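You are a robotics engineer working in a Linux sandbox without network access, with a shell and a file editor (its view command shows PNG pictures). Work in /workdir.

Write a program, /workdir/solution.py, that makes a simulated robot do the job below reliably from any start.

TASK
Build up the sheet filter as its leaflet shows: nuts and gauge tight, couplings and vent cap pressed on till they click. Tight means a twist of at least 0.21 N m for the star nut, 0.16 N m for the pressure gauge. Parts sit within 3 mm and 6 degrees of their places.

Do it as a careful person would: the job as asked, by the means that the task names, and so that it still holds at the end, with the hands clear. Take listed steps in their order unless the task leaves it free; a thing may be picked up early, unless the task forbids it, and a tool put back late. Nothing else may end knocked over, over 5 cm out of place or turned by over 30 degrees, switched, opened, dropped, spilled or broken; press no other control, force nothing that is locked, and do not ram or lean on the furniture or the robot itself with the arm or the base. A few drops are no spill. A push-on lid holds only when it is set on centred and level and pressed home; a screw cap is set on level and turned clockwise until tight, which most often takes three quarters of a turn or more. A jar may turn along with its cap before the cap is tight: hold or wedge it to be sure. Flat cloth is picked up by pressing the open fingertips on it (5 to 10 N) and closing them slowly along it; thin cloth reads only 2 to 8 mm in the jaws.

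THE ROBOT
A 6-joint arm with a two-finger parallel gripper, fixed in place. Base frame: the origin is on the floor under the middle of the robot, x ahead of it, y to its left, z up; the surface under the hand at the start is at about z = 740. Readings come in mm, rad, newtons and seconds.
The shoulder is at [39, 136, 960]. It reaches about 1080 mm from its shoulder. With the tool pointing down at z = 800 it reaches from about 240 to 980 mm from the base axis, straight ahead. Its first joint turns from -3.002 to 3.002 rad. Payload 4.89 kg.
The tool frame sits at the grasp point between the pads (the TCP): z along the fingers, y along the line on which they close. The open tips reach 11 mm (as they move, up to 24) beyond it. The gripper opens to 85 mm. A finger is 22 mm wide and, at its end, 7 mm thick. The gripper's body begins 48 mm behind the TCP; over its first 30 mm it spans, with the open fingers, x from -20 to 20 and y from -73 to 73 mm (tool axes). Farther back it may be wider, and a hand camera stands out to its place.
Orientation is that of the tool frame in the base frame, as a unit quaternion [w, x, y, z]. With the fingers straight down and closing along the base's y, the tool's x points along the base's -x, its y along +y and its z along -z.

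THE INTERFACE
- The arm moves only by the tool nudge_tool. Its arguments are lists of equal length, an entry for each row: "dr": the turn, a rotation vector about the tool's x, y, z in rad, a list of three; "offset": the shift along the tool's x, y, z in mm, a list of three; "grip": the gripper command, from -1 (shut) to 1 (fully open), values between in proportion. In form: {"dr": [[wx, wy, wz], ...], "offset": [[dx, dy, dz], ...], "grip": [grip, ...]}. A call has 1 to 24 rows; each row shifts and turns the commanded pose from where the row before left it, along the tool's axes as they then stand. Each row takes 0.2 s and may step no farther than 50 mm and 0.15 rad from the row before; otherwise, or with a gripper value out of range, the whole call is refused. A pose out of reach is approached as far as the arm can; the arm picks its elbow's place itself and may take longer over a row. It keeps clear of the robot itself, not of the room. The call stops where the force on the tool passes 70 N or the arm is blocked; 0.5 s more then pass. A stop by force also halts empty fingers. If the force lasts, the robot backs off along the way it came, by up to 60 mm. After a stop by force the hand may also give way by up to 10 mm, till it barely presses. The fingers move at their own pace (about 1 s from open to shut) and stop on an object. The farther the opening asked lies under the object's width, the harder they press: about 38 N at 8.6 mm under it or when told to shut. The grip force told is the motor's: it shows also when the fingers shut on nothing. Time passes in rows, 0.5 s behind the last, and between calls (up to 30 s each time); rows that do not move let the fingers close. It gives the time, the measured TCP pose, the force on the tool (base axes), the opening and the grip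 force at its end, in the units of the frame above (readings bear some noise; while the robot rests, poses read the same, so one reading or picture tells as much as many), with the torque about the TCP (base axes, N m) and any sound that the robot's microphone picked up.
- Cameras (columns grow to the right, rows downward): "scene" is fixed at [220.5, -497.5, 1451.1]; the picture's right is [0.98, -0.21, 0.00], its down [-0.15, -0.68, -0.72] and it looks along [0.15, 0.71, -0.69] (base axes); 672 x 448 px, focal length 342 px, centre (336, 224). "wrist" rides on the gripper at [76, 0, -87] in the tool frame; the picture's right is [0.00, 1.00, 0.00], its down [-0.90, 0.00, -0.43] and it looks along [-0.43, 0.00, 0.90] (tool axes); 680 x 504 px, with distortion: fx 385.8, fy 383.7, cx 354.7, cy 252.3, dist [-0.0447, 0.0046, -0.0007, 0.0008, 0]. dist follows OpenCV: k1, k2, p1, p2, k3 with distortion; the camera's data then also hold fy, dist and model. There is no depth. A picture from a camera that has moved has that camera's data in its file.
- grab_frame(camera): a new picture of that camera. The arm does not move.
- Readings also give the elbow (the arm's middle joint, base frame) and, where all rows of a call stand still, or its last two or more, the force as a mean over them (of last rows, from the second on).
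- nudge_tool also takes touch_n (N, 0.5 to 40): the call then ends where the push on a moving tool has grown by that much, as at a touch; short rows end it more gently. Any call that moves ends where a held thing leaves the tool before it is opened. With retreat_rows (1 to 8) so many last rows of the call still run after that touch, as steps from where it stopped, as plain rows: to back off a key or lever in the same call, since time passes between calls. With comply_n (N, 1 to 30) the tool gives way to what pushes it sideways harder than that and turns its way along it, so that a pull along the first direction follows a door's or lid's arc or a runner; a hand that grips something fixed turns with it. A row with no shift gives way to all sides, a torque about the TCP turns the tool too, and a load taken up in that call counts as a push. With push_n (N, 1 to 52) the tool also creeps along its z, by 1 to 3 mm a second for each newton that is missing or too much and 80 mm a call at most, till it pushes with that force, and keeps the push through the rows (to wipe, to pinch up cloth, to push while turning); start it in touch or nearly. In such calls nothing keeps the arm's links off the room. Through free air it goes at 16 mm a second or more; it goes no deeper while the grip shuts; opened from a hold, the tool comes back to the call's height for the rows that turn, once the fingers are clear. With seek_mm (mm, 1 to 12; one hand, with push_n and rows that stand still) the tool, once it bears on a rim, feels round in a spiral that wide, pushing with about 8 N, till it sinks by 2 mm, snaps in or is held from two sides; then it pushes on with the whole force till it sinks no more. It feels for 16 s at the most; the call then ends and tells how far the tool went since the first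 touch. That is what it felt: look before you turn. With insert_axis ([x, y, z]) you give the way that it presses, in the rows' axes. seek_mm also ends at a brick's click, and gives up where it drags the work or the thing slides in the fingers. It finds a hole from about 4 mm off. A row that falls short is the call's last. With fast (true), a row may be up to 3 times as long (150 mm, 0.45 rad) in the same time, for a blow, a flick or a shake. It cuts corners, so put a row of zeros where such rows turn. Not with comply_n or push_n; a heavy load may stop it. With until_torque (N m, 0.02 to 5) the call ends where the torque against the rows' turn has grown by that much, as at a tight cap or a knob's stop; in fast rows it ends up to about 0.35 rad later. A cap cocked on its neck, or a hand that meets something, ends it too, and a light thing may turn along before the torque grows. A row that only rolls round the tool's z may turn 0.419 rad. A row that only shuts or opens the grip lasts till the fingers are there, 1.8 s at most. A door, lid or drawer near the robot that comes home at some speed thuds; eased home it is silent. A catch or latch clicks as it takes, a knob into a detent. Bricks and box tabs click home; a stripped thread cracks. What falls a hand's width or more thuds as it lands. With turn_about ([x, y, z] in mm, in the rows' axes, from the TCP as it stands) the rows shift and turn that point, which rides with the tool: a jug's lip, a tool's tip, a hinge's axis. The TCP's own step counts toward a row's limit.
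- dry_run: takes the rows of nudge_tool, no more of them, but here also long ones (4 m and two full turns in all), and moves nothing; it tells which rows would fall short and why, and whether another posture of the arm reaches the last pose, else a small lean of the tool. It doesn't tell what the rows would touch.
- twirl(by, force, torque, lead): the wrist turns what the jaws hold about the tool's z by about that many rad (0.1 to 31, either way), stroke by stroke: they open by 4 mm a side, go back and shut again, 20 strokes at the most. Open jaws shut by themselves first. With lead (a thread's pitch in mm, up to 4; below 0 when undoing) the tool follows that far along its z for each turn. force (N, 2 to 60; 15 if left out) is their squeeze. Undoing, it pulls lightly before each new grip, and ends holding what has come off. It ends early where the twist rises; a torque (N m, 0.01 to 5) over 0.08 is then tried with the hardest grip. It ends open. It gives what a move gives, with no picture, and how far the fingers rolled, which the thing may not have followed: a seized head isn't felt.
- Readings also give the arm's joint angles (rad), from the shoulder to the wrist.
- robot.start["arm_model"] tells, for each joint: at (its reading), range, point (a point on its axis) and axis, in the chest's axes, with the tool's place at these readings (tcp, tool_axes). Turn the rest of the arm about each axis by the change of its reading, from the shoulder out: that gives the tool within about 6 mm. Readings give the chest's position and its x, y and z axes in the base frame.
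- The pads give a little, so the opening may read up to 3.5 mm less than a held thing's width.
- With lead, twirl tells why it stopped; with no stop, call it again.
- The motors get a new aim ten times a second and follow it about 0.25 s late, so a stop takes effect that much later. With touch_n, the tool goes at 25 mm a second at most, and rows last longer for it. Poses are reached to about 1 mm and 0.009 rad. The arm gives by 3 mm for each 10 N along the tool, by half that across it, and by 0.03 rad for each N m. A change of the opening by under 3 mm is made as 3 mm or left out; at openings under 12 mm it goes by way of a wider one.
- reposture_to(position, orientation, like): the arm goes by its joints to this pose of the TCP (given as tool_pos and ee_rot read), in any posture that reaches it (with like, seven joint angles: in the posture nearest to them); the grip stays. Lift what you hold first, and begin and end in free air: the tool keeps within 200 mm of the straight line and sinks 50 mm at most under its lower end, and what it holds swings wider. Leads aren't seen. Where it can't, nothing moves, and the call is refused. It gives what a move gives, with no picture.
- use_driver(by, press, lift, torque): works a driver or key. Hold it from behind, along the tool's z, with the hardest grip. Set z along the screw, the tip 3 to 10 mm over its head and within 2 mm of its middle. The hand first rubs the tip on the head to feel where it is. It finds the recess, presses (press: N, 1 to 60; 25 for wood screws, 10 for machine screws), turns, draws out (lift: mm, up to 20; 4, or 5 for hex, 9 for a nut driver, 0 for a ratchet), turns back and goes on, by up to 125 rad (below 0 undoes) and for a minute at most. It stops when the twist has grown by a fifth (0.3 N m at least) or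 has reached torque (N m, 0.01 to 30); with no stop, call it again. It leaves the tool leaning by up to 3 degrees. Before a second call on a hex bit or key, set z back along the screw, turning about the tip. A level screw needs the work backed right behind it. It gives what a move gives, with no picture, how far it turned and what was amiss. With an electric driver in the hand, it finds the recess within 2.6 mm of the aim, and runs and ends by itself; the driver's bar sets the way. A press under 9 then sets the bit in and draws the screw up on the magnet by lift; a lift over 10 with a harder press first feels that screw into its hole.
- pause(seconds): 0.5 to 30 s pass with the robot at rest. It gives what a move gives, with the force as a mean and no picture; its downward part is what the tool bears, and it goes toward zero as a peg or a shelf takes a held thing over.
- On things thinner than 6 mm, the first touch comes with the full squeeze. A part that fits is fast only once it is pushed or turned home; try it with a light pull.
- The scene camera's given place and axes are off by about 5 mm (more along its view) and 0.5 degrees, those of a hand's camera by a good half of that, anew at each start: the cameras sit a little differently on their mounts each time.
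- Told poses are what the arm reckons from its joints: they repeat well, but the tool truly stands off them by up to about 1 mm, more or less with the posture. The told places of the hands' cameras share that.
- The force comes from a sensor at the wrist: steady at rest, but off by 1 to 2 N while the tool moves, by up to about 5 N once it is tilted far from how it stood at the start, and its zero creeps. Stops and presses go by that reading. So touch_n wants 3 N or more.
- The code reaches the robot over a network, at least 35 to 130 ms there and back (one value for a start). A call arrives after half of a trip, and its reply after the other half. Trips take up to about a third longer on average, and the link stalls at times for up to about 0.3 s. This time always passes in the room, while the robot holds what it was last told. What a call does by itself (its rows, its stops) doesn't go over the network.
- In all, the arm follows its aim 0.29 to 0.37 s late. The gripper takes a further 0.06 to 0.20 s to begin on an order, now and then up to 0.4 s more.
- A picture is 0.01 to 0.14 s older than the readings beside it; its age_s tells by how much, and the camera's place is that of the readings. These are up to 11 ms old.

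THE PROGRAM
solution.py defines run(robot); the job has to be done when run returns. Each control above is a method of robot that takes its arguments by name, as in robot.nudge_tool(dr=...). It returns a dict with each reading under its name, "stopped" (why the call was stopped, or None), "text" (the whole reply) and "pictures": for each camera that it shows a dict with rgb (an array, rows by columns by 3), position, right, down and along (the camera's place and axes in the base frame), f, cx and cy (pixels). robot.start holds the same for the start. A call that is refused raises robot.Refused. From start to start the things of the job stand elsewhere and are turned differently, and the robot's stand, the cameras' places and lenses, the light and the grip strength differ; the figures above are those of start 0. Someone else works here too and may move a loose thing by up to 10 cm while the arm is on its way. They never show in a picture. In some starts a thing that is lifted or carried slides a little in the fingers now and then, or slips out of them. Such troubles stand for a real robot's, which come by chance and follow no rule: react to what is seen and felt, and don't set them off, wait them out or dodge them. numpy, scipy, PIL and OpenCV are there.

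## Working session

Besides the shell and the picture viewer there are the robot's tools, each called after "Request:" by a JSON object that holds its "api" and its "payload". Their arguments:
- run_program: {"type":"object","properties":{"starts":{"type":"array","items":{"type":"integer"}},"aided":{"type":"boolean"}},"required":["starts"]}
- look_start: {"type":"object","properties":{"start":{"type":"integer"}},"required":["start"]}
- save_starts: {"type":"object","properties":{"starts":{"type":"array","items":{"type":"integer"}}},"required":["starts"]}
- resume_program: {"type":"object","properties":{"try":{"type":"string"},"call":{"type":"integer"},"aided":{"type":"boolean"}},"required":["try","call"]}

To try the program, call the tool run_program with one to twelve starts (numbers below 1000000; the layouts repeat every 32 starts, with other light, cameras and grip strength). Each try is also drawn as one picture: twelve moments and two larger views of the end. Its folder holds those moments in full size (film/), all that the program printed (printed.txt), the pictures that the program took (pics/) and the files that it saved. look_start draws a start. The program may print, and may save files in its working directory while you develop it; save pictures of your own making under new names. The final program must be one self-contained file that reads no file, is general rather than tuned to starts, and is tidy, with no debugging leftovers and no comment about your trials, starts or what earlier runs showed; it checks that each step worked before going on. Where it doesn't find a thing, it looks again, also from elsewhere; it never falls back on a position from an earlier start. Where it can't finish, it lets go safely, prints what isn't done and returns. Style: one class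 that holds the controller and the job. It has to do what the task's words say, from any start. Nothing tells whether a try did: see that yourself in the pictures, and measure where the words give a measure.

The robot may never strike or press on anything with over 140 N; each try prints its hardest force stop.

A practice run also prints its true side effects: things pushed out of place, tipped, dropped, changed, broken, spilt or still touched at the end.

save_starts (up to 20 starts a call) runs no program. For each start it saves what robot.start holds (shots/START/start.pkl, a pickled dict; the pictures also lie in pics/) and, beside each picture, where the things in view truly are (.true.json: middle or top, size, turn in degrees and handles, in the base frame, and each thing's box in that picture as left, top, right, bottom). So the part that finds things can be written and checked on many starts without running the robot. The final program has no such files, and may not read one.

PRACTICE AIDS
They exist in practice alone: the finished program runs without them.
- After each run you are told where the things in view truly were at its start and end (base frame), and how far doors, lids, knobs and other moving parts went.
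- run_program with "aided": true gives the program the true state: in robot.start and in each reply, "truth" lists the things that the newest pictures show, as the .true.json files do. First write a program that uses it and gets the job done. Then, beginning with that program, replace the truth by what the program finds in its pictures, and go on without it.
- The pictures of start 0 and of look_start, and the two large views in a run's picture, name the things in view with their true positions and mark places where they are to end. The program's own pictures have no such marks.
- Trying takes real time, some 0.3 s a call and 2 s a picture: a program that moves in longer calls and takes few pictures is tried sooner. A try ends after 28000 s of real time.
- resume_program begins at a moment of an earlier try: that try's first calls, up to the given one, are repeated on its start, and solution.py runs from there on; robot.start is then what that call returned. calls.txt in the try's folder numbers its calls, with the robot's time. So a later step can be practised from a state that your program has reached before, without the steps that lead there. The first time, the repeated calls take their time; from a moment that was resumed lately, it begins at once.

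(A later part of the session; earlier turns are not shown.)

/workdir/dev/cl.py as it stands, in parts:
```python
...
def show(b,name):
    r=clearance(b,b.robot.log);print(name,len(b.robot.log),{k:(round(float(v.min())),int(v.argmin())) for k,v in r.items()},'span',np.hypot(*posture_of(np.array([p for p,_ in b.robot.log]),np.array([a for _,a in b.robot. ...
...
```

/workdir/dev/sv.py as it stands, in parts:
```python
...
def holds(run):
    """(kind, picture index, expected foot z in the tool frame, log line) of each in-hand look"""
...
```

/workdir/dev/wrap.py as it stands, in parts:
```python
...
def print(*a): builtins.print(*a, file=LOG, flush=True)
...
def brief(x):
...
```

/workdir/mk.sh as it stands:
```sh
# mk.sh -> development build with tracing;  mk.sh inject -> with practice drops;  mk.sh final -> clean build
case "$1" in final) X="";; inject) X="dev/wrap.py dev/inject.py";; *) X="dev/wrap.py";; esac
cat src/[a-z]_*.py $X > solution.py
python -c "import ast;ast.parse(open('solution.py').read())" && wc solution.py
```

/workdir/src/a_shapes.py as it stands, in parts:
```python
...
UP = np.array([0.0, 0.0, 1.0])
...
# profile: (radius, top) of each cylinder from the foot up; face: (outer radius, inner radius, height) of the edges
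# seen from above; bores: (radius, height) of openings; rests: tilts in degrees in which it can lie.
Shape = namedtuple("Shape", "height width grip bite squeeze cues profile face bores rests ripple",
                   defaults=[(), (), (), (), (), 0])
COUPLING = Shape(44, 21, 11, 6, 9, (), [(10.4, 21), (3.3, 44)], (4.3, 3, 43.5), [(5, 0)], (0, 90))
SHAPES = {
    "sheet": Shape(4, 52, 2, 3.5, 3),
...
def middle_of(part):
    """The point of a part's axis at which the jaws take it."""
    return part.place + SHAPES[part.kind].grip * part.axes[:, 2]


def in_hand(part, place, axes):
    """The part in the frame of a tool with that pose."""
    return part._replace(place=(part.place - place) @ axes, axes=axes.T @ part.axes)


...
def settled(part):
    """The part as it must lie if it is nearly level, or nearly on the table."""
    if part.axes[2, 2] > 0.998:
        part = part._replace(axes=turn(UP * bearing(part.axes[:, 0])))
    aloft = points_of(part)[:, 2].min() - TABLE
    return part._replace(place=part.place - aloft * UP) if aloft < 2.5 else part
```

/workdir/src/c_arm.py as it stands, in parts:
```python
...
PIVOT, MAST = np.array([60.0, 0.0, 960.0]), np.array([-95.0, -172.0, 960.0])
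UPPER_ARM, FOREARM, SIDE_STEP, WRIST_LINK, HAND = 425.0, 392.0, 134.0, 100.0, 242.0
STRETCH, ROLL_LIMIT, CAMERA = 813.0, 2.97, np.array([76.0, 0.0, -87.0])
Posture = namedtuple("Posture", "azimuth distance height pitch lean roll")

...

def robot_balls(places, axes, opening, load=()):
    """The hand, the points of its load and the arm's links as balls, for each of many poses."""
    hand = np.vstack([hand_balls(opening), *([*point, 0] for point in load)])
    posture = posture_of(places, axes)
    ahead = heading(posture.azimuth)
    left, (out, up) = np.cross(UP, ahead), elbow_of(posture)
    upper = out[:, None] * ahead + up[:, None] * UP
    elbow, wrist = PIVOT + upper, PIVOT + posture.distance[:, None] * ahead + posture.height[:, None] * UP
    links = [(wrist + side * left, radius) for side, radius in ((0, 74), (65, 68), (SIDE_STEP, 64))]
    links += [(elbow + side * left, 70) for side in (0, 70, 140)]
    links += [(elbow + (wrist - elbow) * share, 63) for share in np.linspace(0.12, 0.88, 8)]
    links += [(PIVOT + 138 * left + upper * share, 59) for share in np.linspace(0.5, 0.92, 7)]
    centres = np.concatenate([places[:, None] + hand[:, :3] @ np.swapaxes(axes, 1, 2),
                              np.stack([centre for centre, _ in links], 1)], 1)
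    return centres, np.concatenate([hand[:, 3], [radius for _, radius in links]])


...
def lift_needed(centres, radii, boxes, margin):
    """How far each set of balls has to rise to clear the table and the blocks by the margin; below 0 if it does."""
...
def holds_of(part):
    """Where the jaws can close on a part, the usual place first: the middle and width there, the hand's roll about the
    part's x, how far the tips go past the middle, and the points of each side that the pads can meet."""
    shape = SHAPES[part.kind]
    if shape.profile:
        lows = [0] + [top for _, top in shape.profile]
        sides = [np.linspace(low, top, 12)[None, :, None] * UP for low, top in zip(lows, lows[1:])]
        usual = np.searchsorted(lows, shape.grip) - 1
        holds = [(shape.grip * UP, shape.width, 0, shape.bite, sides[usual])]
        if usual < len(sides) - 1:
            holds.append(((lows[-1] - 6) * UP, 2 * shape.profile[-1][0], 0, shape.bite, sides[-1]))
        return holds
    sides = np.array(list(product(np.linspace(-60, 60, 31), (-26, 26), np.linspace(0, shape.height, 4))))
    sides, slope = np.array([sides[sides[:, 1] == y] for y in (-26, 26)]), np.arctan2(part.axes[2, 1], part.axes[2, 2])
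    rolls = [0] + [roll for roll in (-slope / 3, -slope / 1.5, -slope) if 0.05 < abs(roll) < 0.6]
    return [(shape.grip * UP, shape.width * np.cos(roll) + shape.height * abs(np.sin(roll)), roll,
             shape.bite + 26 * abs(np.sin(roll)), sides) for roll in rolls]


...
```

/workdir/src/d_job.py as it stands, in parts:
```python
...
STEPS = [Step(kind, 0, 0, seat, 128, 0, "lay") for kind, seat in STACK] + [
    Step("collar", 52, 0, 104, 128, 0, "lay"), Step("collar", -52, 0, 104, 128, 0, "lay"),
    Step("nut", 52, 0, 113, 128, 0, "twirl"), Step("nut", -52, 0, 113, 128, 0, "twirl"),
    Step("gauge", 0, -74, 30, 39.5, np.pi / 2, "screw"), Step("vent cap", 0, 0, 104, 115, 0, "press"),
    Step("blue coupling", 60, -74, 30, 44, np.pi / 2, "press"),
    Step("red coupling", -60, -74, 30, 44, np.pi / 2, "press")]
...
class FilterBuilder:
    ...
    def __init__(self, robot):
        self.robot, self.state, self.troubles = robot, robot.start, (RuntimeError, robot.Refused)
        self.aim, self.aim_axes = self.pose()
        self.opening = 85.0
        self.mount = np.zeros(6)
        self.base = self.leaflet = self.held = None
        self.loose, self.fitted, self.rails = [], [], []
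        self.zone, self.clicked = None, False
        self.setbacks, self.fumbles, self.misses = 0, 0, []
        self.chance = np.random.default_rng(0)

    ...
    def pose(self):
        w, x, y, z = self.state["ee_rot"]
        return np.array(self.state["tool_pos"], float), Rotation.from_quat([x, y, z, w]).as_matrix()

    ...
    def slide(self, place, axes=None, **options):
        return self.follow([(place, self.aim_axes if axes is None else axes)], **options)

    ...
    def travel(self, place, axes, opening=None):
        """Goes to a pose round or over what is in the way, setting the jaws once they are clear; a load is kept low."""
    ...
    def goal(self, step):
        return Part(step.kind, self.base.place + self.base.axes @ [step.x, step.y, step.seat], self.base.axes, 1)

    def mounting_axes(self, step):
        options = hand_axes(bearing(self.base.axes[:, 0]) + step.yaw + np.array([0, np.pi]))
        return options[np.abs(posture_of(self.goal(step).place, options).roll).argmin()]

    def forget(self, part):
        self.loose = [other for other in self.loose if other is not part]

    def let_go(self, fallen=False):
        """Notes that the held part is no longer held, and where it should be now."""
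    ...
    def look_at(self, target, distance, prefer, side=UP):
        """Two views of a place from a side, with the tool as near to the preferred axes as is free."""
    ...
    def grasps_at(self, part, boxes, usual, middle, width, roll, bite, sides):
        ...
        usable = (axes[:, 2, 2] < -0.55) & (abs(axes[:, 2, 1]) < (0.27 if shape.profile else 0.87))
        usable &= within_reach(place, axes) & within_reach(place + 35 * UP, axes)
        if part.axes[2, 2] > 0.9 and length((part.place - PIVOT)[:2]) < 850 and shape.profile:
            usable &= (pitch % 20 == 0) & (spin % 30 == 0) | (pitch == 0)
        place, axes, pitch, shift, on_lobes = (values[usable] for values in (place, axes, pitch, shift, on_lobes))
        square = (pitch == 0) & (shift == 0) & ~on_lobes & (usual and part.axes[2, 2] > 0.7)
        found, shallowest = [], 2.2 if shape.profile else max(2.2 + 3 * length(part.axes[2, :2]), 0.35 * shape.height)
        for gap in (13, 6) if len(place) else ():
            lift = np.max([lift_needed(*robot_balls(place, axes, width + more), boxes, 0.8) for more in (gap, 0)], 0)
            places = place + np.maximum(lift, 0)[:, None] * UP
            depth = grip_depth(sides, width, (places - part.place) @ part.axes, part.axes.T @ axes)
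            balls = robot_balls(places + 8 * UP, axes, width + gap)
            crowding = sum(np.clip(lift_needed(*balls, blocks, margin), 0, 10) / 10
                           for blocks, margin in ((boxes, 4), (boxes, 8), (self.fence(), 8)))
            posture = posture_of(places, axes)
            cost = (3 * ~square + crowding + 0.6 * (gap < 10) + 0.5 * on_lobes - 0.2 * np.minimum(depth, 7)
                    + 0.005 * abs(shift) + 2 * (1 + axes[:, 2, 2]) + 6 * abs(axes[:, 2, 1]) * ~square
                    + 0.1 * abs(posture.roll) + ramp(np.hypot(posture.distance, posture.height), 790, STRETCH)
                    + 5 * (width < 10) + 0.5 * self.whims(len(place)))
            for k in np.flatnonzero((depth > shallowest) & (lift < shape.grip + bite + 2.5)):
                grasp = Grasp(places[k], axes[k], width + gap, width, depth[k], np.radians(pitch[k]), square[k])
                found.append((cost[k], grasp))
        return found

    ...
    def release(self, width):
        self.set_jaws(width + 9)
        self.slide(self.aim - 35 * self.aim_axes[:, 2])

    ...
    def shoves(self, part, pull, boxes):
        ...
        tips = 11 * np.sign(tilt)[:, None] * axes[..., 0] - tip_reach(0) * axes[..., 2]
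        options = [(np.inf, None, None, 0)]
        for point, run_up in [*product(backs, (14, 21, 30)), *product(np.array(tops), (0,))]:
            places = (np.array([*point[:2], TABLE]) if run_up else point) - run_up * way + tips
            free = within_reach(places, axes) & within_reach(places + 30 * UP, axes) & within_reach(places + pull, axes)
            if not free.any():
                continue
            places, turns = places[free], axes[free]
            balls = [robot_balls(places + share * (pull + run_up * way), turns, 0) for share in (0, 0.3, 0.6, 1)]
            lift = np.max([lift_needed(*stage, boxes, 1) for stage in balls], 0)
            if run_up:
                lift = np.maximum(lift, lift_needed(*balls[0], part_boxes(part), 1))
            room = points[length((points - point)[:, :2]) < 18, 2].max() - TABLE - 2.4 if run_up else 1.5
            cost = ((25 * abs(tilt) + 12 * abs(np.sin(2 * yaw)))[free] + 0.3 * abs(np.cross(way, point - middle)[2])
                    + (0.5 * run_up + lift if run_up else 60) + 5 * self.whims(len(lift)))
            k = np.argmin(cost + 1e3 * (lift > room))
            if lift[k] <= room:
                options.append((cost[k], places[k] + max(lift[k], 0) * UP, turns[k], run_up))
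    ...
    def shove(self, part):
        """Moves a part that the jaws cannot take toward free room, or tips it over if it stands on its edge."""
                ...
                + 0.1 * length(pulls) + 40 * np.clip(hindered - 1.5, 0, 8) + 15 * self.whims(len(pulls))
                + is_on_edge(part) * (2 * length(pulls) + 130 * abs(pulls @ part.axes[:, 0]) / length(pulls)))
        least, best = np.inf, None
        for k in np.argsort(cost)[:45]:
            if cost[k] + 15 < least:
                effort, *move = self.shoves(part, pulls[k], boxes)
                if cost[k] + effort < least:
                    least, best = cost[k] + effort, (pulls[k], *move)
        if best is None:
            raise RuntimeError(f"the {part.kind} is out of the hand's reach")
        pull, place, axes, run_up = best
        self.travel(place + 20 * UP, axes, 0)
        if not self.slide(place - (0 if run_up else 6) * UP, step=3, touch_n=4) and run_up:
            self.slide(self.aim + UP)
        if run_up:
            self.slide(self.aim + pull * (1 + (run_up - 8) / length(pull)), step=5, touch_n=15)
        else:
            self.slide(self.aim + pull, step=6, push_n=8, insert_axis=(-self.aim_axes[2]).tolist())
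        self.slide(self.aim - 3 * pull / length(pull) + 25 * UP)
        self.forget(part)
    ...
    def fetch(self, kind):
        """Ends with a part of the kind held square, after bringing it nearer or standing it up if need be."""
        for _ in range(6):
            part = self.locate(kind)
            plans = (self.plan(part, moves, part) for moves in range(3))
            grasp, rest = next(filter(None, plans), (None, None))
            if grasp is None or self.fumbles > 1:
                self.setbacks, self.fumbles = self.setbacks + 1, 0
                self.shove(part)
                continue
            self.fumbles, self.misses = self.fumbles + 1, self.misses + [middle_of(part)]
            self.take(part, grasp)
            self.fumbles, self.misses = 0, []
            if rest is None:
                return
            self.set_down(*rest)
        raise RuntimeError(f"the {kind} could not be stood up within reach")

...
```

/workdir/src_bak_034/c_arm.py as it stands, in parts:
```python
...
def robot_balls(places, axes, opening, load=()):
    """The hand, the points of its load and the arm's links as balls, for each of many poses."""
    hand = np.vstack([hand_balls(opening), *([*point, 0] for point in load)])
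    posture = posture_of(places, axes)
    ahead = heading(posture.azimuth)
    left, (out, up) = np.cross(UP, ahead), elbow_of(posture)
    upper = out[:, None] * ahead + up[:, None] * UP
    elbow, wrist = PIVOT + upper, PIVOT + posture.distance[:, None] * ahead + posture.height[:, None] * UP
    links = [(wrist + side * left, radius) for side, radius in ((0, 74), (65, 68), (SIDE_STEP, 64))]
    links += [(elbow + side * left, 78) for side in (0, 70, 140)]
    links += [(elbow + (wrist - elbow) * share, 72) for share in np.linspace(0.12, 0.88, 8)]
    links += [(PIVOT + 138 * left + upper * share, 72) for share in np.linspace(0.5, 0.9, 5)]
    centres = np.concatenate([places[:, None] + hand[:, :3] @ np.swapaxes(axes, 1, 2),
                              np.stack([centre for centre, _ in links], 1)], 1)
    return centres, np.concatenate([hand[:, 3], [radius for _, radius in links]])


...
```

View /workdir/dev/o.png

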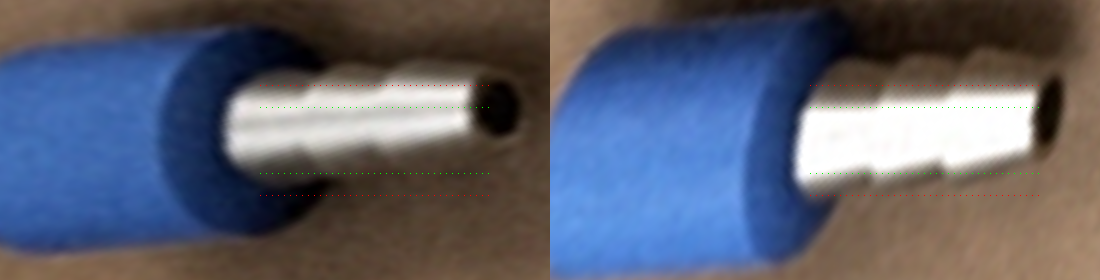

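```bash
cd /workdir && export OMP_NUM_THREADS=1 OPENBLAS_NUM_THREADS=1 && cp src_bak_034/c_arm.py src/c_arm.py && cat > dev/t.py <<'EOF'
from dev.ed import *
sub(A,'''# seen from above; bores: (radius, height) of openings; rests: tilts in degrees in which it can lie.
Shape = namedtuple("Shape", "height width grip bite squeeze cues profile face bores rests ripple",
                   defaults=[(), (), (), (), (), 0])
COUPLING = Shape(44, 21, 11, 6, 9, (), [(10.4, 21), (3.3, 44)], (4.3, 3, 43.5), [(5, 0)], (0, 90))
''','''# seen from above; bores: (radius, height) of openings; rests: tilts in degrees in which it can lie; ripple: the
# height of its lobes; spout: the width of a thin end by which it can also be taken.
Shape = namedtuple("Shape", "height width grip bite squeeze cues profile face bores rests ripple spout",
                   defaults=[(), (), (), (), (), 0, 0])
COUPLING = Shape(44, 21, 11, 6, 9, (), [(10.4, 21), (3.3, 44)], (4.3, 3, 43.5), [(5, 0)], (0, 90), spout=11)
''')
sub(C,'''        if usual < len(sides) - 1:
            holds.append(((lows[-1] - 6) * UP, 2 * shape.profile[-1][0], 0, shape.bite, sides[-1]))
''','''        if shape.spout:
            holds.append(((shape.height - 6) * UP, shape.spout, 0, shape.bite, sides[-1]))
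''')
sub(J,'5 * (width < 10)','5 * (width == shape.spout)')
sub(C,'''STRETCH, ROLL_LIMIT, CAMERA = 813.0, 2.97, np.array([76.0, 0.0, -87.0])
''','''STRETCH, ROLL_LIMIT, LINK_RESERVE, CAMERA = 813.0, 2.97, 12.0, np.array([76.0, 0.0, -87.0])
''')
sub(C,'''def robot_balls(places, axes, opening, load=()):
    """The hand, the points of its load and the arm's links as balls, for each of many poses."""
''','''def robot_balls(places, axes, opening, load=(), reserve=LINK_RESERVE):
    """The hand, the points of its load and the arm's links, thickened by a reserve, as balls for each of many poses."""
''')
sub(C,'((0, 74), (65, 68), (SIDE_STEP, 64))','((0, 62), (65, 56), (SIDE_STEP, 52))')
sub(C,'(elbow + side * left, 78)','(elbow + side * left, 66)')
sub(C,'(elbow + (wrist - elbow) * share, 72)','(elbow + (wrist - elbow) * share, 60)')
sub(C,'(PIVOT + 138 * left + upper * share, 72)','(PIVOT + 138 * left + upper * share, 60)')
sub(C,'[radius for _, radius in links]','[radius + reserve for _, radius in links]')
sub(J,'''        self.setbacks, self.fumbles, self.misses = 0, 0, []
''','''        self.setbacks, self.fumbles, self.misses, self.reserve = 0, 0, [], LINK_RESERVE
''')
sub(J,'''            lift = np.max([lift_needed(*robot_balls(place, axes, width + more), boxes, 0.8) for more in (gap, 0)], 0)
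''','''            lift = np.max([lift_needed(*robot_balls(place, axes, width + more, (), self.reserve), boxes, 0.8)
                           for more in (gap, 0)], 0)
''')
sub(J,'''            balls = [robot_balls(places + share * (pull + run_up * way), turns, 0) for share in (0, 0.3, 0.6, 1)]
''','''            balls = [robot_balls(places + share * (pull + run_up * way), turns, 0, (), self.reserve)
                     for share in (0, 0.3, 0.6, 1)]
''')
sub(J,'''        if best is None:
            raise RuntimeError(f"the {part.kind} is out of the hand's reach")
''','''        if best is None:
            self.reserve = max(self.reserve - 3, 0)  # next time, the arm may pass nearer to what is in its way
            raise RuntimeError(f"the {part.kind} is out of the hand's reach")
''')
sub(J,'''            self.fumbles, self.misses = 0, []
            if rest''','''            self.fumbles, self.misses, self.reserve = 0, [], LINK_RESERVE
            if rest''')
EOF
python -m dev.t && cat > dev/t.py <<'EOF'
from dev.cl import *
for z,pl in (([-87,50,0],[625.7,-863,750.3]),([-82,57,0],[624,-862.6,750.3]),([-77,64,0],[623.2,-864.5,750.3])):
  b=mk('037_start61',29,14);b.loose=[];b.snap=lambda:None
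  b.travel(b.goal(STEPS[13]).place+80*UP,b.mounting_axes(STEPS[13]),0);b.robot.log=[]
  p=P('blue coupling',pl,z,0);b.loose=[p]
  for k in range(6):
    b.setbacks=k+1
    plan=next(filter(None,(b.plan(p,m,p) for m in range(3))),None)
    if plan: break
    try: b.shove(p);print('shoved');break
    except RuntimeError: pass
  g,rest=plan;print('reserve',b.reserve,brief(g),brief(rest),rest[1][:,2])
  b.look_at(middle_of(p),120,g.axes);show(b,'look')
  b.travel(g.place-30*g.axes[:,2],g.axes,g.opening);b.slide(g.place,step=5);show(b,'grasp')
  b.held=in_hand(p,*b.pose());b.forget(p)
  b.travel(rest[0]+15*UP,rest[1]);show(b,'carry');b.slide(rest[0]);p=settled(b.let_go());b.loose=[p];b.release(21);show(b,'down')
EOF
python -m dev.t | tr -d "'"
```

```text
reserve 3.0 <G [ 581.1 -834.3  771.1] z[ 43 -41 -81] o24 d2.8 p55 sq0> [[ 319.3 -736.8  793. ] M] [-0.8 -0.2 -0.6]
look 21 {upper: (53, 20), fore: (65, 20), elb: (73, 20), wr: (202, 0), hand: (86, 17)} span 767.0
grasp 35 {upper: (14, 34), fore: (15, 34), elb: (27, 34), wr: (159, 28), hand: (2, 34)} span 767.0
carry 16 {upper: (26, 0), fore: (28, 0), elb: (41, 0), wr: (174, 15), hand: (25, 0)} span 752.0
down 3 {upper: (70, 0), fore: (64, 0), elb: (92, 0), wr: (166, 0), hand: (30, 0)} span 723.0
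reserve 6.0 <G [ 582.1 -830.1  770.3] z[ 39 -44 -81] o24 d3.4 p55 sq0> [[ 318.6 -736.9  793. ] M] [-0.8 -0.2 -0.6]
look 40 {upper: (39, 33), fore: (54, 33), elb: (54, 33), wr: (180, 11), hand: (80, 36)} span 775.0
grasp 27 {upper: (18, 26), fore: (19, 26), elb: (31, 26), wr: (158, 19), hand: (1, 26)} span 748.0
carry 16 {upper: (28, 0), fore: (30, 0), elb: (44, 0), wr: (173, 0), hand: (22, 0)} span 747.0
down 3 {upper: (70, 0), fore: (64, 0), elb: (92, 0), wr: (166, 0), hand: (30, 0)} span 722.0
reserve 6.0 <G [ 584.2 -828.6  770.3] z[ 35 -48 -81] o24 d3.4 p-55 sq0> [[ 318.6 -736.9  793. ] M] [-0.8 -0.2 -0.6]
look 21 {upper: (54, 19), fore: (66, 19), elb: (74, 19), wr: (202, 0), hand: (86, 17)} span 766.0
grasp 13 {upper: (18, 12), fore: (20, 12), elb: (32, 12), wr: (161, 5), hand: (1, 12)} span 766.0
carry 17 {upper: (28, 0), fore: (31, 0), elb: (44, 0), wr: (173, 16), hand: (21, 0)} span 746.0
down 3 {upper: (70, 0), fore: (64, 0), elb: (92, 0), wr: (166, 0), hand: (25, 0)} span 722.0
```

```bash
cd /workdir && for s in 73 65; do echo == $s; grep -B4 -A5 "RAISED the fingers met" runs/037_start$s/log.txt | cut -c1-215 | grep -v -E "^blue plate|recover" | head -24; done; grep -B5 -A6 "RAISED the jaws did not" runs/037_start93/log.txt | cut -c1-215
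```

```text
== 73
  make_fast(sheet) #127-129 pic41-41 t=288 cpu=0.0 ->  
  do_step(sheet) #114-129 pic38-41 t=288 cpu=6.2 ->  
  inspect(<blue plate [466.8  33.2 740. ] z[  0   0 100] yaw-126 s1.00> 120 M [0. 0. 1.]) #129-133 pic41-43 t=297 cpu=3.0 -> <blue plate [466.8  33.6 740. ] z[  0   0 100] yaw-126 s1.00> 
      #136 nudge_tool {'touch_n': 6} p=[467.1  34.  769.1] F=[ 2.  -0.1  2.1] w=65.3 gf=0.6 stopped in row 4: the force on the tool changed by as much as was aske 
  take(<blue plate [466.8  33.6 740. ] z[  0   0 100] yaw-126 s1.00> <G [466.8  33.6 763.6] z[   0    0 -100] o65 d9.5 p0 sq1>) #133-137 RAISED the fingers met something on their way to the blue plate w=65.3 gf=0.1 
  inspect(<blue plate [466.8  33.6 740. ] z[  0   0 100] yaw-126 s1.00> 120 M [0. 0. 1.]) #139-144 pic43-45 t=313 cpu=2.4 ->  
  inspect(<blue plate [466.8  33.6 740. ] z[  0   0 100] yaw-126 s1.00> 250 M [0. 0. 1.]) #144-148 pic45-47 t=320 cpu=1.9 -> <blue plate [430.   -4.1 740. ] z[  0   0 100] yaw-126 s1.00> 
  inspect(<blue plate [430.   -4.1 740. ] z[  0   0 100] yaw-126 s1.00> 120 M [0. 0. 1.]) #148-152 pic47-49 t=327 cpu=4.4 -> <blue plate [430.1  -3.9 740. ] z[  0   0 100] yaw-126 s1.00> 
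== 65
  inspect(<blue plate [622.3 408.2 740. ] z[  0   0 100] yaw147 sinf> 120 M [0. 0. 1.]) #141-145 pic39-41 t=329 cpu=5.1 -> <blue plate [602.2 349.9 744.8] z[-12 -13  98] yaw-42 sinf> 
  inspect(<blue plate [602.2 349.9 744.8] z[-12 -13  98] yaw-42 sinf> 120 M [0. 0. 1.]) #145-149 pic41-43 t=341 cpu=4.6 -> <blue plate [602.5 349.7 744.8] z[-12 -13  98] yaw-42 sinf> 
      #152 nudge_tool {'touch_n': 6} p=[598.6 344.9 776.7] F=[ 0.1 -1.   0.6] w=58.1 gf=0.0 stopped in row 5: the force on the tool changed by as much as was aske 
  take(<blue plate [602.5 349.7 744.8] z[-12 -13  98] yaw-42 sinf> <G [599.6 346.6 768. ] z[ 12  13 -98] o58 d9.5 p0 sq1>) #149-153 RAISED the fingers met something on their way to the blue plate w=58.1 gf=0.1 F=[0.
  inspect(<blue plate [602.5 349.7 744.8] z[-12 -13  98] yaw-42 sinf> 120 M [0. 0. 1.]) #155-160 pic43-45 t=363 cpu=4.4 -> <blue plate [602.5 349.6 744.8] z[-12 -14  98] yaw138 sinf> 
      #164 nudge_tool {'touch_n': 6} p=[598.3 345.1 776.9] F=[-0.4 -1.2  1.2] w=58.1 gf=0.1 stopped in row 5: the force on the tool changed by as much as was aske 
  take(<blue plate [602.5 349.6 744.8] z[-12 -14  98] yaw138 sinf> <G [599.6 346.4 768. ] z[ 12  14 -98] o58 d9.5 p0 sq1>) #160-165 RAISED the fingers met something on their way to the blue plate w=58.1 gf=0.0 F=[0.
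  inspect(<blue plate [602.5 349.6 744.8] z[-12 -14  98] yaw138 sinf> 120 M [0. 0. 1.]) #167-173 pic45-47 t=395 cpu=4.9 -> <blue plate [602.4 349.8 744.8] z[-12 -14  98] yaw-42 sinf> 
      #175 nudge_tool {'touch_n': 4} p=[680.9 345.3 765.1] F=[ 0.3 -0.3  0.7] w=0.0 gf=44.3  
      #176 nudge_tool {'touch_n': 15} p=[615.9 328.  765.4] F=[ 0.3 -0.2  0.1] w=0.0 gf=43.9  
  feel_top(nut) #347-350 pic89-89 t=1101 cpu=0.1 -> -0.79 
  make_fast(nut) #342-351 pic89-89 t=1102 cpu=0.5 ->  
  do_step(nut) #329-351 pic86-89 t=1102 cpu=3.4 ->  
  inspect(<gauge [ 158.6 -718.1  740. ] z[  0   0 100] yaw30 s0.58> 120 M [0. 0. 1.]) #351-355 pic89-91 t=1110 cpu=1.7 -> <gauge [ 159.4 -718.5  740. ] z[  0   0 100] yaw30 s0.58> 
      #358 nudge_tool {'touch_n': 6} p=[ 159.3 -718.5  780.4] F=[-0.9  0.4  1. ] w=48.5 gf=0.1  
  take(<gauge [ 159.4 -718.5  740. ] z[  0   0 100] yaw30 s0.58> <G [ 159.4 -718.5  780.6] z[   0    0 -100] o48 d11.0 p0 sq1>) #355-359 RAISED the jaws did not close on the gauge w=26.4 gf=0.0 F=[-0.9, 0.6, 1.1]
gauge: the jaws did not close on the gauge
  recover() #359-361 pic91-91 t=1120 cpu=0.0 ->  
  inspect(<gauge [ 159.4 -718.5  740. ] z[  0   0 100] yaw30 s0.58> 120 M [0. 0. 1.]) #361-366 pic91-93 t=1127 cpu=1.8 -> <gauge [  83.  -735.8  740. ] z[  0   0 100] yaw30 s0.58> 
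  inspect(<gauge [  83.  -735.8  740. ] z[  0   0 100] yaw30 s0.58> 120 M [0. 0. 1.]) #366-370 pic93-95 t=1135 cpu=1.7 -> <gauge [  84.4 -734.4  740. ] z[  0   0 100] yaw30 s0.58> 
      #373 nudge_tool {'touch_n': 6} p=[  84.7 -734.5  781. ] F=[-0.9  1.1  0.8] w=48.5 gf=0.1  
  take(<gauge [  84.4 -734.4  740. ] z[  0   0 100] yaw30 s0.58> <G [  84.4 -734.4  780.6] z[   0    0 -100] o48 d11.0 p0 sq1>) #370-374 pic95-95 t=1145 cpu=0.1 ->  w=35.5
```

```bash
cd /workdir && sh mk.sh final && awk 'length>120 {print FNR": "length}' solution.py; cp -r src src_bak_039; cp solution.py old/solution_039.py
```

```text
 1421  9954 77498 solution.py
```

Request:
{"api": "run_program", "payload": {"starts": [125,79,81,82,84,89,94,103,78]}}

```text
start 125: the program ran to its end; ended at 1517 s after 557 calls; force stops 0; side effects: none; picture: runs/039_start125/film.png
truly, at the start (base frame, mm): filter sheet middle [477.0, -760.0, 754.0], turned 45.0 degrees; filter plate middle [768.0, -664.0, 746.0], turned 171.0 degrees; filter sheet middle [419.0, -702.0, 754.0], turned 45.0 degrees; filter plate middle [798.0, -480.0, 746.0], turned 55.0 degrees; filter sheet middle [361.0, -644.0, 754.0], turned 45.0 degrees; filter plate middle [684.0, -437.0, 746.0], turned 10.0 degrees; filter sheet middle [303.0, -586.0, 754.0], turned 45.0 degrees; pressure cover middle [590.0, -295.0, 752.0], turned 44.0 degrees; thrust collar middle [742.0, -186.0, 744.0], turned 30.0 degrees; thrust collar middle [560.0, -136.0, 744.0], turned -124.0 degrees; star nut middle [475.0, -421.0, 750.0], turned -49.0 degrees; star nut middle [688.0, -297.0, 750.0], turned -121.0 degrees; pressure gauge middle [159.0, -718.0, 755.0], turned 92.0 degrees; hose coupling middle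 [218.0, -657.0, 750.0], turned -142.0 degrees; hose coupling middle [606.0, -850.0, 750.0], turned 145.0 degrees; vent cap middle [265.0, -785.0, 749.0], turned 171.0 degrees
truly, at the end (base frame, mm): filter plate middle [534.0, -534.0, 820.0], turned 45.0 degrees; filter plate middle [534.0, -535.0, 804.0], turned 45.0 degrees; pressure cover middle [534.0, -534.0, 842.0], turned -135.0 degrees; thrust collar middle [570.0, -497.0, 848.0], turned -112.0 degrees; star nut middle [571.0, -497.0, 863.0], turned -100.0 degrees; star nut middle [497.0, -571.0, 863.0], turned -159.0 degrees; pressure gauge middle [586.0, -586.0, 785.0], turned 144.0 degrees; hose coupling middle [544.0, -629.0, 792.0], turned 62.0 degrees; hose coupling middle [629.0, -544.0, 792.0], turned -115.0 degrees; vent cap middle [534.0, -534.0, 853.0], turned 114.0 degrees; sheet rest middle [390.0, -673.0, 746.0], turned 45.0 degrees; filter leaflet middle [288.0, -383.0, 873.0], turned 45.0 degrees
blue coupling: the blue coupling is out of the hand's reach
blue coupling: the blue coupling is out of the hand's reach
The filter is built up.

start 79: the program ran to its end; ended at 1355 s after 525 calls; force stops 0; side effects: none; picture: runs/039_start79/film.png
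truly, at the start (base frame, mm): filter sheet middle [310.0, 364.0, 754.0], turned -51.0 degrees; filter plate middle [456.0, 110.0, 746.0], turned 172.0 degrees; filter sheet middle [374.0, 416.0, 754.0], turned -51.0 degrees; filter plate middle [662.0, 36.0, 746.0], turned -129.0 degrees; filter sheet middle [437.0, 468.0, 754.0], turned -51.0 degrees; filter plate middle [988.0, 153.0, 746.0], turned 1.0 degrees; filter sheet middle [501.0, 521.0, 754.0], turned -51.0 degrees; pressure cover middle [791.0, 222.0, 752.0], turned 0.0 degrees; thrust collar middle [541.0, 171.0, 744.0], turned 110.0 degrees; thrust collar middle [743.0, 3.0, 744.0], turned 50.0 degrees; star nut middle [686.0, 407.0, 750.0], turned -95.0 degrees; star nut middle [670.0, 148.0, 750.0], turned 145.0 degrees; pressure gauge middle [415.0, 288.0, 755.0], turned -38.0 degrees; hose coupling middle [357.0, 548.0, 750.0], turned -82.0 degrees; hose coupling middle [505.0, 607.0, 750.0], turned 138.0 degrees; vent cap middle [262.0, 323.0, 749.0], turned 3.0 degrees
truly, at the end (base frame, mm): filter sheet middle [598.0, 315.0, 812.0], turned -45.0 degrees; filter plate middle [597.0, 315.0, 788.0], turned 135.0 degrees; filter sheet middle [598.0, 315.0, 796.0], turned -45.0 degrees; filter plate middle [598.0, 315.0, 804.0], turned 135.0 degrees; filter sheet middle [597.0, 315.0, 780.0], turned -45.0 degrees; filter plate middle [598.0, 316.0, 820.0], turned -45.0 degrees; filter sheet middle [598.0, 315.0, 828.0], turned -45.0 degrees; pressure cover middle [598.0, 315.0, 842.0], turned -45.0 degrees; thrust collar middle [634.0, 279.0, 848.0], turned 68.0 degrees; thrust collar middle [560.0, 351.0, 848.0], turned 23.0 degrees; star nut middle [634.0, 278.0, 863.0], turned -147.0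 degrees; star nut middle [561.0, 351.0, 863.0], turned 87.0 degrees; pressure gauge middle [545.0, 262.0, 785.0], turned -5.0 degrees; hose coupling middle [503.0, 305.0, 792.0], turned 128.0 degrees; hose coupling middle [588.0, 220.0, 792.0], turned -54.0 degrees; vent cap middle [598.0, 315.0, 853.0], turned -82.0 degrees
The filter is built up.

start 81: the program ran to its end; ended at 2733 s after 1300 calls; force stops 0; side effects: none; picture: runs/039_start81/film.png
truly, at the start (base frame, mm): filter sheet middle [323.0, 509.0, 754.0], turned -64.0 degrees; filter plate middle [498.0, 296.0, 746.0], turned -72.0 degrees; filter sheet middle [397.0, 545.0, 754.0], turned -64.0 degrees; filter plate middle [776.0, 277.0, 746.0], turned 108.0 degrees; filter sheet middle [471.0, 581.0, 754.0], turned -64.0 degrees; filter plate middle [771.0, 102.0, 746.0], turned 41.0 degrees; filter sheet middle [544.0, 617.0, 754.0], turned -64.0 degrees; pressure cover middle [818.0, 405.0, 752.0], turned -57.0 degrees; thrust collar middle [1009.0, 250.0, 744.0], turned -173.0 degrees; thrust collar middle [913.0, 338.0, 744.0], turned 137.0 degrees; star nut middle [993.0, 324.0, 750.0], turned 0.0 degrees; star nut middle [706.0, 173.0, 750.0], turned 59.0 degrees; pressure gauge middle [712.0, 486.0, 755.0], turned -160.0 degrees; hose coupling middle [439.0, 403.0, 750.0], turned 38.0 degrees; hose coupling middle [578.0, 781.0, 750.0], turned -99.0 degrees; vent cap middle [412.0, 741.0, 749.0], turned 58.0 degrees
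truly, at the end (base frame, mm): filter sheet middle [632.0, 421.0, 812.0], turned 135.0 degrees; filter plate middle [633.0, 422.0, 788.0], turned -45.0 degrees; filter sheet middle [633.0, 422.0, 828.0], turned 135.0 degrees; filter plate middle [633.0, 422.0, 804.0], turned 135.0 degrees; filter sheet middle [633.0, 421.0, 780.0], turned 135.0 degrees; filter plate middle [632.0, 421.0, 820.0], turned -45.0 degrees; filter sheet middle [633.0, 421.0, 796.0], turned 135.0 degrees; pressure cover middle [633.0, 421.0, 842.0], turned -45.0 degrees; thrust collar middle [596.0, 458.0, 848.0], turned 136.0 degrees; thrust collar middle [670.0, 384.0, 848.0], turned 81.0 degrees; star nut middle [670.0, 384.0, 863.0], turned -24.0 degrees; star nut middle [596.0, 457.0, 863.0], turned 28.0 degrees; pressure gauge middle [581.0, 368.0, 785.0], turned -149.0 degrees; hose coupling middle [538.0, 413.0, 797.0], turned -136.0 degrees; hose coupling middle [623.0, 326.0, 792.0], turned 136.0 degrees; vent cap middle [633.0, 421.0, 853.0], turned -87.0 degrees
blue plate: the fingers met something on their way to the blue plate
red coupling: the red coupling is not home
red coupling: no red coupling is to be seen
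red coupling: no red coupling is to be seen
red coupling: no red coupling is to be seen
red coupling: no red coupling is to be seen
red coupling: no red coupling is to be seen
red coupling: no red coupling is to be seen
red coupling: no red coupling is to be seen
red coupling: no red coupling is to be seen
red coupling: no red coupling is to be seen
red coupling: no red coupling is to be seen
red coupling: no red coupling is to be seen
red coupling: no red coupling is to be seen
red coupling: no red coupling is to be seen
Stopped: the red coupling could not be fitted. Not fitted: red coupling

start 82: the program ran to its end; ended at 1383 s after 502 calls; force stops 0; side effects: none; picture: runs/039_start82/film.png
truly, at the start (base frame, mm): filter sheet middle [306.0, 318.0, 754.0], turned -50.0 degrees; filter plate middle [627.0, 21.0, 746.0], turned 169.0 degrees; filter sheet middle [368.0, 371.0, 754.0], turned -50.0 degrees; filter plate middle [452.0, 112.0, 746.0], turned 78.0 degrees; filter sheet middle [431.0, 424.0, 754.0], turned -50.0 degrees; filter plate middle [736.0, 115.0, 746.0], turned 107.0 degrees; filter sheet middle [494.0, 476.0, 754.0], turned -50.0 degrees; pressure cover middle [845.0, 248.0, 752.0], turned -42.0 degrees; thrust collar middle [720.0, 321.0, 744.0], turned 25.0 degrees; thrust collar middle [842.0, 27.0, 744.0], turned -144.0 degrees; star nut middle [936.0, 79.0, 750.0], turned -71.0 degrees; star nut middle [846.0, 140.0, 750.0], turned -163.0 degrees; pressure gauge middle [511.0, 578.0, 755.0], turned 33.0 degrees; hose coupling middle [364.0, 518.0, 750.0], turned 55.0 degrees; sheet rest middle [400.0, 397.0, 746.0], turned -50.0 degrees
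truly, at the end (base frame, mm): filter sheet middle [598.0, 315.0, 828.0], turned -45.0 degrees; filter plate middle [597.0, 315.0, 788.0], turned 135.0 degrees; filter sheet middle [597.0, 315.0, 780.0], turned -45.0 degrees; filter plate middle [598.0, 316.0, 804.0], turned -45.0 degrees; filter sheet middle [598.0, 315.0, 796.0], turned -44.0 degrees; filter plate middle [597.0, 315.0, 820.0], turned 135.0 degrees; filter sheet middle [598.0, 315.0, 812.0], turned -45.0 degrees; pressure cover middle [597.0, 316.0, 842.0], turned -45.0 degrees; thrust collar middle [634.0, 278.0, 848.0], turned -22.0 degrees; thrust collar middle [561.0, 352.0, 848.0], turned -157.0 degrees; star nut middle [561.0, 351.0, 863.0], turned -96.0 degrees; star nut middle [634.0, 278.0, 863.0], turned 166.0 degrees; pressure gauge middle [545.0, 262.0, 785.0], turned 48.0 degrees; hose coupling middle [503.0, 305.0, 792.0], turned 100.0 degrees; hose coupling middle [588.0, 220.0, 792.0], turned -128.0 degrees; vent cap middle [597.0, 316.0, 853.0], turned -49.0 degrees
collar: the collar slipped out of the fingers
The filter is built up.

start 84: the program ran to its end; ended at 1391 s after 506 calls; force stops 0; side effects: none; picture: runs/039_start84/film.png
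truly, at the start (base frame, mm): filter sheet middle [570.0, 337.0, 754.0], turned -110.0 degrees; filter plate middle [482.0, -112.0, 746.0], turned -57.0 degrees; filter sheet middle [647.0, 309.0, 754.0], turned -110.0 degrees; filter plate middle [614.0, -151.0, 746.0], turned -82.0 degrees; filter sheet middle [725.0, 281.0, 754.0], turned -110.0 degrees; filter plate middle [722.0, -191.0, 746.0], turned -79.0 degrees; filter sheet middle [802.0, 253.0, 754.0], turned -110.0 degrees; pressure cover middle [810.0, -91.0, 752.0], turned -85.0 degrees; thrust collar middle [652.0, -302.0, 744.0], turned 162.0 degrees; thrust collar middle [900.0, -265.0, 744.0], turned 18.0 degrees; star nut middle [827.0, 19.0, 750.0], turned -139.0 degrees; star nut middle [763.0, -299.0, 750.0], turned 152.0 degrees; pressure gauge middle [481.0, 41.0, 755.0], turned -173.0 degrees; hose coupling middle [776.0, 527.0, 750.0], turned 176.0 degrees; hose coupling middle [969.0, 336.0, 750.0], turned -159.0 degrees; vent cap middle [820.0, 445.0, 749.0], turned -44.0 degrees
truly, at the end (base frame, mm): filter sheet middle [695.0, 51.0, 796.0], turned 90.0 degrees; filter plate middle [695.0, 51.0, 820.0], turned -90.0 degrees; filter sheet middle [696.0, 50.0, 828.0], turned 90.0 degrees; filter plate middle [695.0, 50.0, 804.0], turned -90.0 degrees; filter sheet middle [695.0, 50.0, 780.0], turned 90.0 degrees; filter plate middle [694.0, 50.0, 788.0], turned -90.0 degrees; filter sheet middle [695.0, 50.0, 812.0], turned 90.0 degrees; pressure cover middle [696.0, 51.0, 842.0], turned -90.0 degrees; thrust collar middle [695.0, 102.0, 848.0], turned 112.0 degrees; thrust collar middle [695.0, -2.0, 848.0], turned -42.0 degrees; star nut middle [695.0, -2.0, 863.0], turned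 -168.0 degrees; star nut middle [695.0, 102.0, 863.0], turned -176.0 degrees; pressure gauge middle [621.0, 50.0, 785.0], turned -155.0 degrees; hose coupling middle [621.0, 110.0, 792.0], turned -78.0 degrees; hose coupling middle [622.0, -10.0, 792.0], turned 139.0 degrees; vent cap middle [696.0, 51.0, 853.0], turned -154.0 degrees
The filter is built up.

start 89: the program ran to its end; ended at 1276 s after 491 calls; force stops 0; side effects: none; picture: runs/039_start89/film.png
truly, at the start (base frame, mm): filter sheet middle [371.0, 371.0, 754.0], turned -45.0 degrees; filter plate middle [458.0, 101.0, 746.0], turned -49.0 degrees; filter sheet middle [429.0, 429.0, 754.0], turned -45.0 degrees; filter plate middle [744.0, 215.0, 746.0], turned -114.0 degrees; filter sheet middle [487.0, 487.0, 754.0], turned -45.0 degrees; filter plate middle [463.0, 252.0, 746.0], turned 138.0 degrees; filter sheet middle [545.0, 545.0, 754.0], turned -45.0 degrees; pressure cover middle [759.0, -47.0, 752.0], turned -128.0 degrees; thrust collar middle [724.0, 359.0, 744.0], turned 62.0 degrees; thrust collar middle [810.0, 78.0, 744.0], turned 93.0 degrees; star nut middle [948.0, 281.0, 750.0], turned 176.0 degrees; star nut middle [924.0, 164.0, 750.0], turned 121.0 degrees; pressure gauge middle [347.0, 302.0, 755.0], turned 39.0 degrees; mash bag middle [863.0, -84.0, 766.0], turned -45.0 degrees; must cup middle [905.0, 15.0, 761.0], turned -45.0 degrees
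truly, at the end (base frame, mm): filter sheet middle [598.0, 315.0, 780.0], turned -45.0 degrees; filter plate middle [597.0, 316.0, 820.0], turned -45.0 degrees; filter sheet middle [597.0, 316.0, 796.0], turned -45.0 degrees; filter plate middle [597.0, 315.0, 804.0], turned 135.0 degrees; filter sheet middle [598.0, 315.0, 812.0], turned -45.0 degrees; filter plate middle [597.0, 314.0, 788.0], turned 135.0 degrees; filter sheet middle [597.0, 315.0, 828.0], turned -45.0 degrees; pressure cover middle [597.0, 315.0, 842.0], turned 135.0 degrees; thrust collar middle [634.0, 278.0, 848.0], turned -3.0 degrees; thrust collar middle [560.0, 351.0, 848.0], turned 48.0 degrees; star nut middle [561.0, 352.0, 863.0], turned 147.0 degrees; star nut middle [634.0, 278.0, 863.0], turned 108.0 degrees; pressure gauge middle [545.0, 263.0, 785.0], turned 59.0 degrees; hose coupling middle [503.0, 305.0, 792.0], turned -68.0 degrees; hose coupling middle [588.0, 220.0, 792.0], turned -83.0 degrees; vent cap middle [597.0, 315.0, 853.0], turned 96.0 degrees
The filter is built up.

start 94: the program ran to its end; ended at 1356 s after 530 calls; force stops 0; side effects: none; picture: runs/039_start94/film.png
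truly, at the start (base frame, mm): filter sheet middle [407.0, 336.0, 754.0], turned -45.0 degrees; filter plate middle [684.0, -79.0, 746.0], turned -74.0 degrees; filter sheet middle [465.0, 394.0, 754.0], turned -45.0 degrees; filter plate middle [435.0, 181.0, 746.0], turned -145.0 degrees; filter sheet middle [523.0, 452.0, 754.0], turned -45.0 degrees; filter plate middle [536.0, 53.0, 746.0], turned -70.0 degrees; filter sheet middle [581.0, 510.0, 754.0], turned -45.0 degrees; pressure cover middle [717.0, 90.0, 752.0], turned 146.0 degrees; thrust collar middle [763.0, 241.0, 744.0], turned 12.0 degrees; thrust collar middle [844.0, 76.0, 744.0], turned 157.0 degrees; star nut middle [804.0, -14.0, 750.0], turned 113.0 degrees; star nut middle [704.0, 344.0, 750.0], turned -71.0 degrees; pressure gauge middle [361.0, 605.0, 755.0], turned -94.0 degrees; hose coupling middle [456.0, 592.0, 750.0], turned -55.0 degrees; hose coupling middle [306.0, 304.0, 750.0], turned -88.0 degrees; vent cap middle [294.0, 473.0, 749.0], turned 32.0 degrees
truly, at the end (base frame, mm): filter sheet middle [633.0, 278.0, 796.0], turned -45.0 degrees; filter plate middle [634.0, 279.0, 820.0], turned -45.0 degrees; filter sheet middle [632.0, 279.0, 780.0], turned -45.0 degrees; filter plate middle [633.0, 280.0, 804.0], turned 135.0 degrees; filter sheet middle [633.0, 280.0, 812.0], turned -45.0 degrees; filter plate middle [632.0, 280.0, 788.0], turned -45.0 degrees; filter sheet middle [634.0, 280.0, 828.0], turned -45.0 degrees; pressure cover middle [633.0, 279.0, 842.0], turned 135.0 degrees; thrust collar middle [669.0, 242.0, 848.0], turned -68.0 degrees; thrust collar middle [596.0, 317.0, 848.0], turned 112.0 degrees; star nut middle [596.0, 316.0, 863.0], turned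 86.0 degrees; star nut middle [670.0, 243.0, 863.0], turned -92.0 degrees; pressure gauge middle [581.0, 227.0, 785.0], turned -112.0 degrees; hose coupling middle [539.0, 270.0, 792.0], turned 156.0 degrees; hose coupling middle [623.0, 184.0, 792.0], turned 163.0 degrees; vent cap middle [633.0, 279.0, 853.0], turned -64.0 degrees
gauge: the jaws did not close on the gauge
The filter is built up.

start 103: the program ran to its end; ended at 1488 s after 543 calls; force stops 0; side effects: none; picture: runs/039_start103/film.png
truly, at the start (base frame, mm): filter sheet middle [861.0, -308.0, 754.0], turned 73.0 degrees; filter plate middle [907.0, -72.0, 746.0], turned 175.0 degrees; filter sheet middle [783.0, -284.0, 754.0], turned 73.0 degrees; filter plate middle [824.0, 140.0, 746.0], turned -106.0 degrees; filter sheet middle [704.0, -260.0, 754.0], turned 73.0 degrees; filter plate middle [582.0, 154.0, 746.0], turned 85.0 degrees; filter sheet middle [626.0, -235.0, 754.0], turned 73.0 degrees; pressure cover middle [591.0, -74.0, 752.0], turned 78.0 degrees; thrust collar middle [904.0, 37.0, 744.0], turned -150.0 degrees; thrust collar middle [570.0, 255.0, 744.0], turned -27.0 degrees; star nut middle [889.0, 253.0, 750.0], turned 167.0 degrees; star nut middle [426.0, 268.0, 750.0], turned -88.0 degrees; pressure gauge middle [512.0, -418.0, 755.0], turned -154.0 degrees; hose coupling middle [707.0, -416.0, 750.0], turned 155.0 degrees; hose coupling middle [545.0, -328.0, 750.0], turned 120.0 degrees; filter leaflet middle [423.0, -46.0, 873.0], turned 90.0 degrees
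truly, at the end (base frame, mm): filter sheet middle [705.0, -50.0, 780.0], turned 90.0 degrees; filter plate middle [706.0, -49.0, 788.0], turned 90.0 degrees; filter plate middle [706.0, -49.0, 804.0], turned 90.0 degrees; filter sheet middle [706.0, -50.0, 812.0], turned 90.0 degrees; filter plate middle [706.0, -50.0, 820.0], turned -90.0 degrees; filter sheet middle [705.0, -50.0, 828.0], turned 90.0 degrees; pressure cover middle [706.0, -50.0, 842.0], turned 90.0 degrees; thrust collar middle [705.0, 3.0, 848.0], turned -113.0 degrees; star nut middle [705.0, 2.0, 863.0], turned 108.0 degrees; star nut middle [705.0, -102.0, 863.0], turned -77.0 degrees; pressure gauge middle [779.0, -50.0, 785.0], turned -83.0 degrees; hose coupling middle [779.0, -110.0, 792.0], turned -66.0 degrees; hose coupling middle [781.0, 10.0, 793.0], turned -62.0 degrees; vent cap middle [706.0, -50.0, 853.0], turned 130.0 degrees; sheet rest middle [743.0, -272.0, 746.0], turned 73.0 degrees; filter leaflet middle [423.0, -46.0, 873.0], turned 90.0 degrees
collar: the jaws did not close on the collar
The filter is built up.

start 78: the program ran to its end; ended at 1350 s after 519 calls; force stops 1, the hardest at 70 N; side effects: none; picture: runs/039_start78/film.png
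truly, at the start (base frame, mm): filter sheet middle [446.0, 488.0, 754.0], turned -44.0 degrees; filter plate middle [705.0, 243.0, 746.0], turned -62.0 degrees; filter sheet middle [502.0, 547.0, 754.0], turned -44.0 degrees; filter plate middle [783.0, 288.0, 746.0], turned -45.0 degrees; filter sheet middle [559.0, 606.0, 754.0], turned -44.0 degrees; filter plate middle [760.0, 519.0, 746.0], turned 148.0 degrees; filter sheet middle [616.0, 666.0, 754.0], turned -44.0 degrees; pressure cover middle [889.0, 339.0, 752.0], turned -145.0 degrees; star nut middle [799.0, 86.0, 750.0], turned 155.0 degrees; pressure gauge middle [612.0, 797.0, 755.0], turned 121.0 degrees; hose coupling middle [496.0, 742.0, 750.0], turned -7.0 degrees; vent cap middle [310.0, 489.0, 749.0], turned -131.0 degrees
truly, at the end (base frame, mm): filter sheet middle [668.0, 456.0, 780.0], turned -45.0 degrees; filter plate middle [668.0, 456.0, 820.0], turned -45.0 degrees; filter sheet middle [669.0, 457.0, 796.0], turned -45.0 degrees; filter plate middle [667.0, 456.0, 804.0], turned -45.0 degrees; filter sheet middle [668.0, 456.0, 812.0], turned -45.0 degrees; filter plate middle [669.0, 456.0, 788.0], turned 135.0 degrees; filter sheet middle [669.0, 456.0, 828.0], turned -45.0 degrees; pressure cover middle [669.0, 456.0, 842.0], turned 135.0 degrees; thrust collar middle [705.0, 420.0, 848.0], turned -23.0 degrees; thrust collar middle [631.0, 492.0, 848.0], turned -68.0 degrees; star nut middle [631.0, 493.0, 863.0], turned 158.0 degrees; star nut middle [705.0, 419.0, 863.0], turned -26.0 degrees; pressure gauge middle [616.0, 404.0, 785.0], turned 119.0 degrees; hose coupling middle [574.0, 446.0, 792.0], turned 174.0 degrees; hose coupling middle [659.0, 361.0, 792.0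], turned 164.0 degrees; vent cap middle [669.0, 456.0, 853.0], turned 134.0 degrees
The filter is built up.
```

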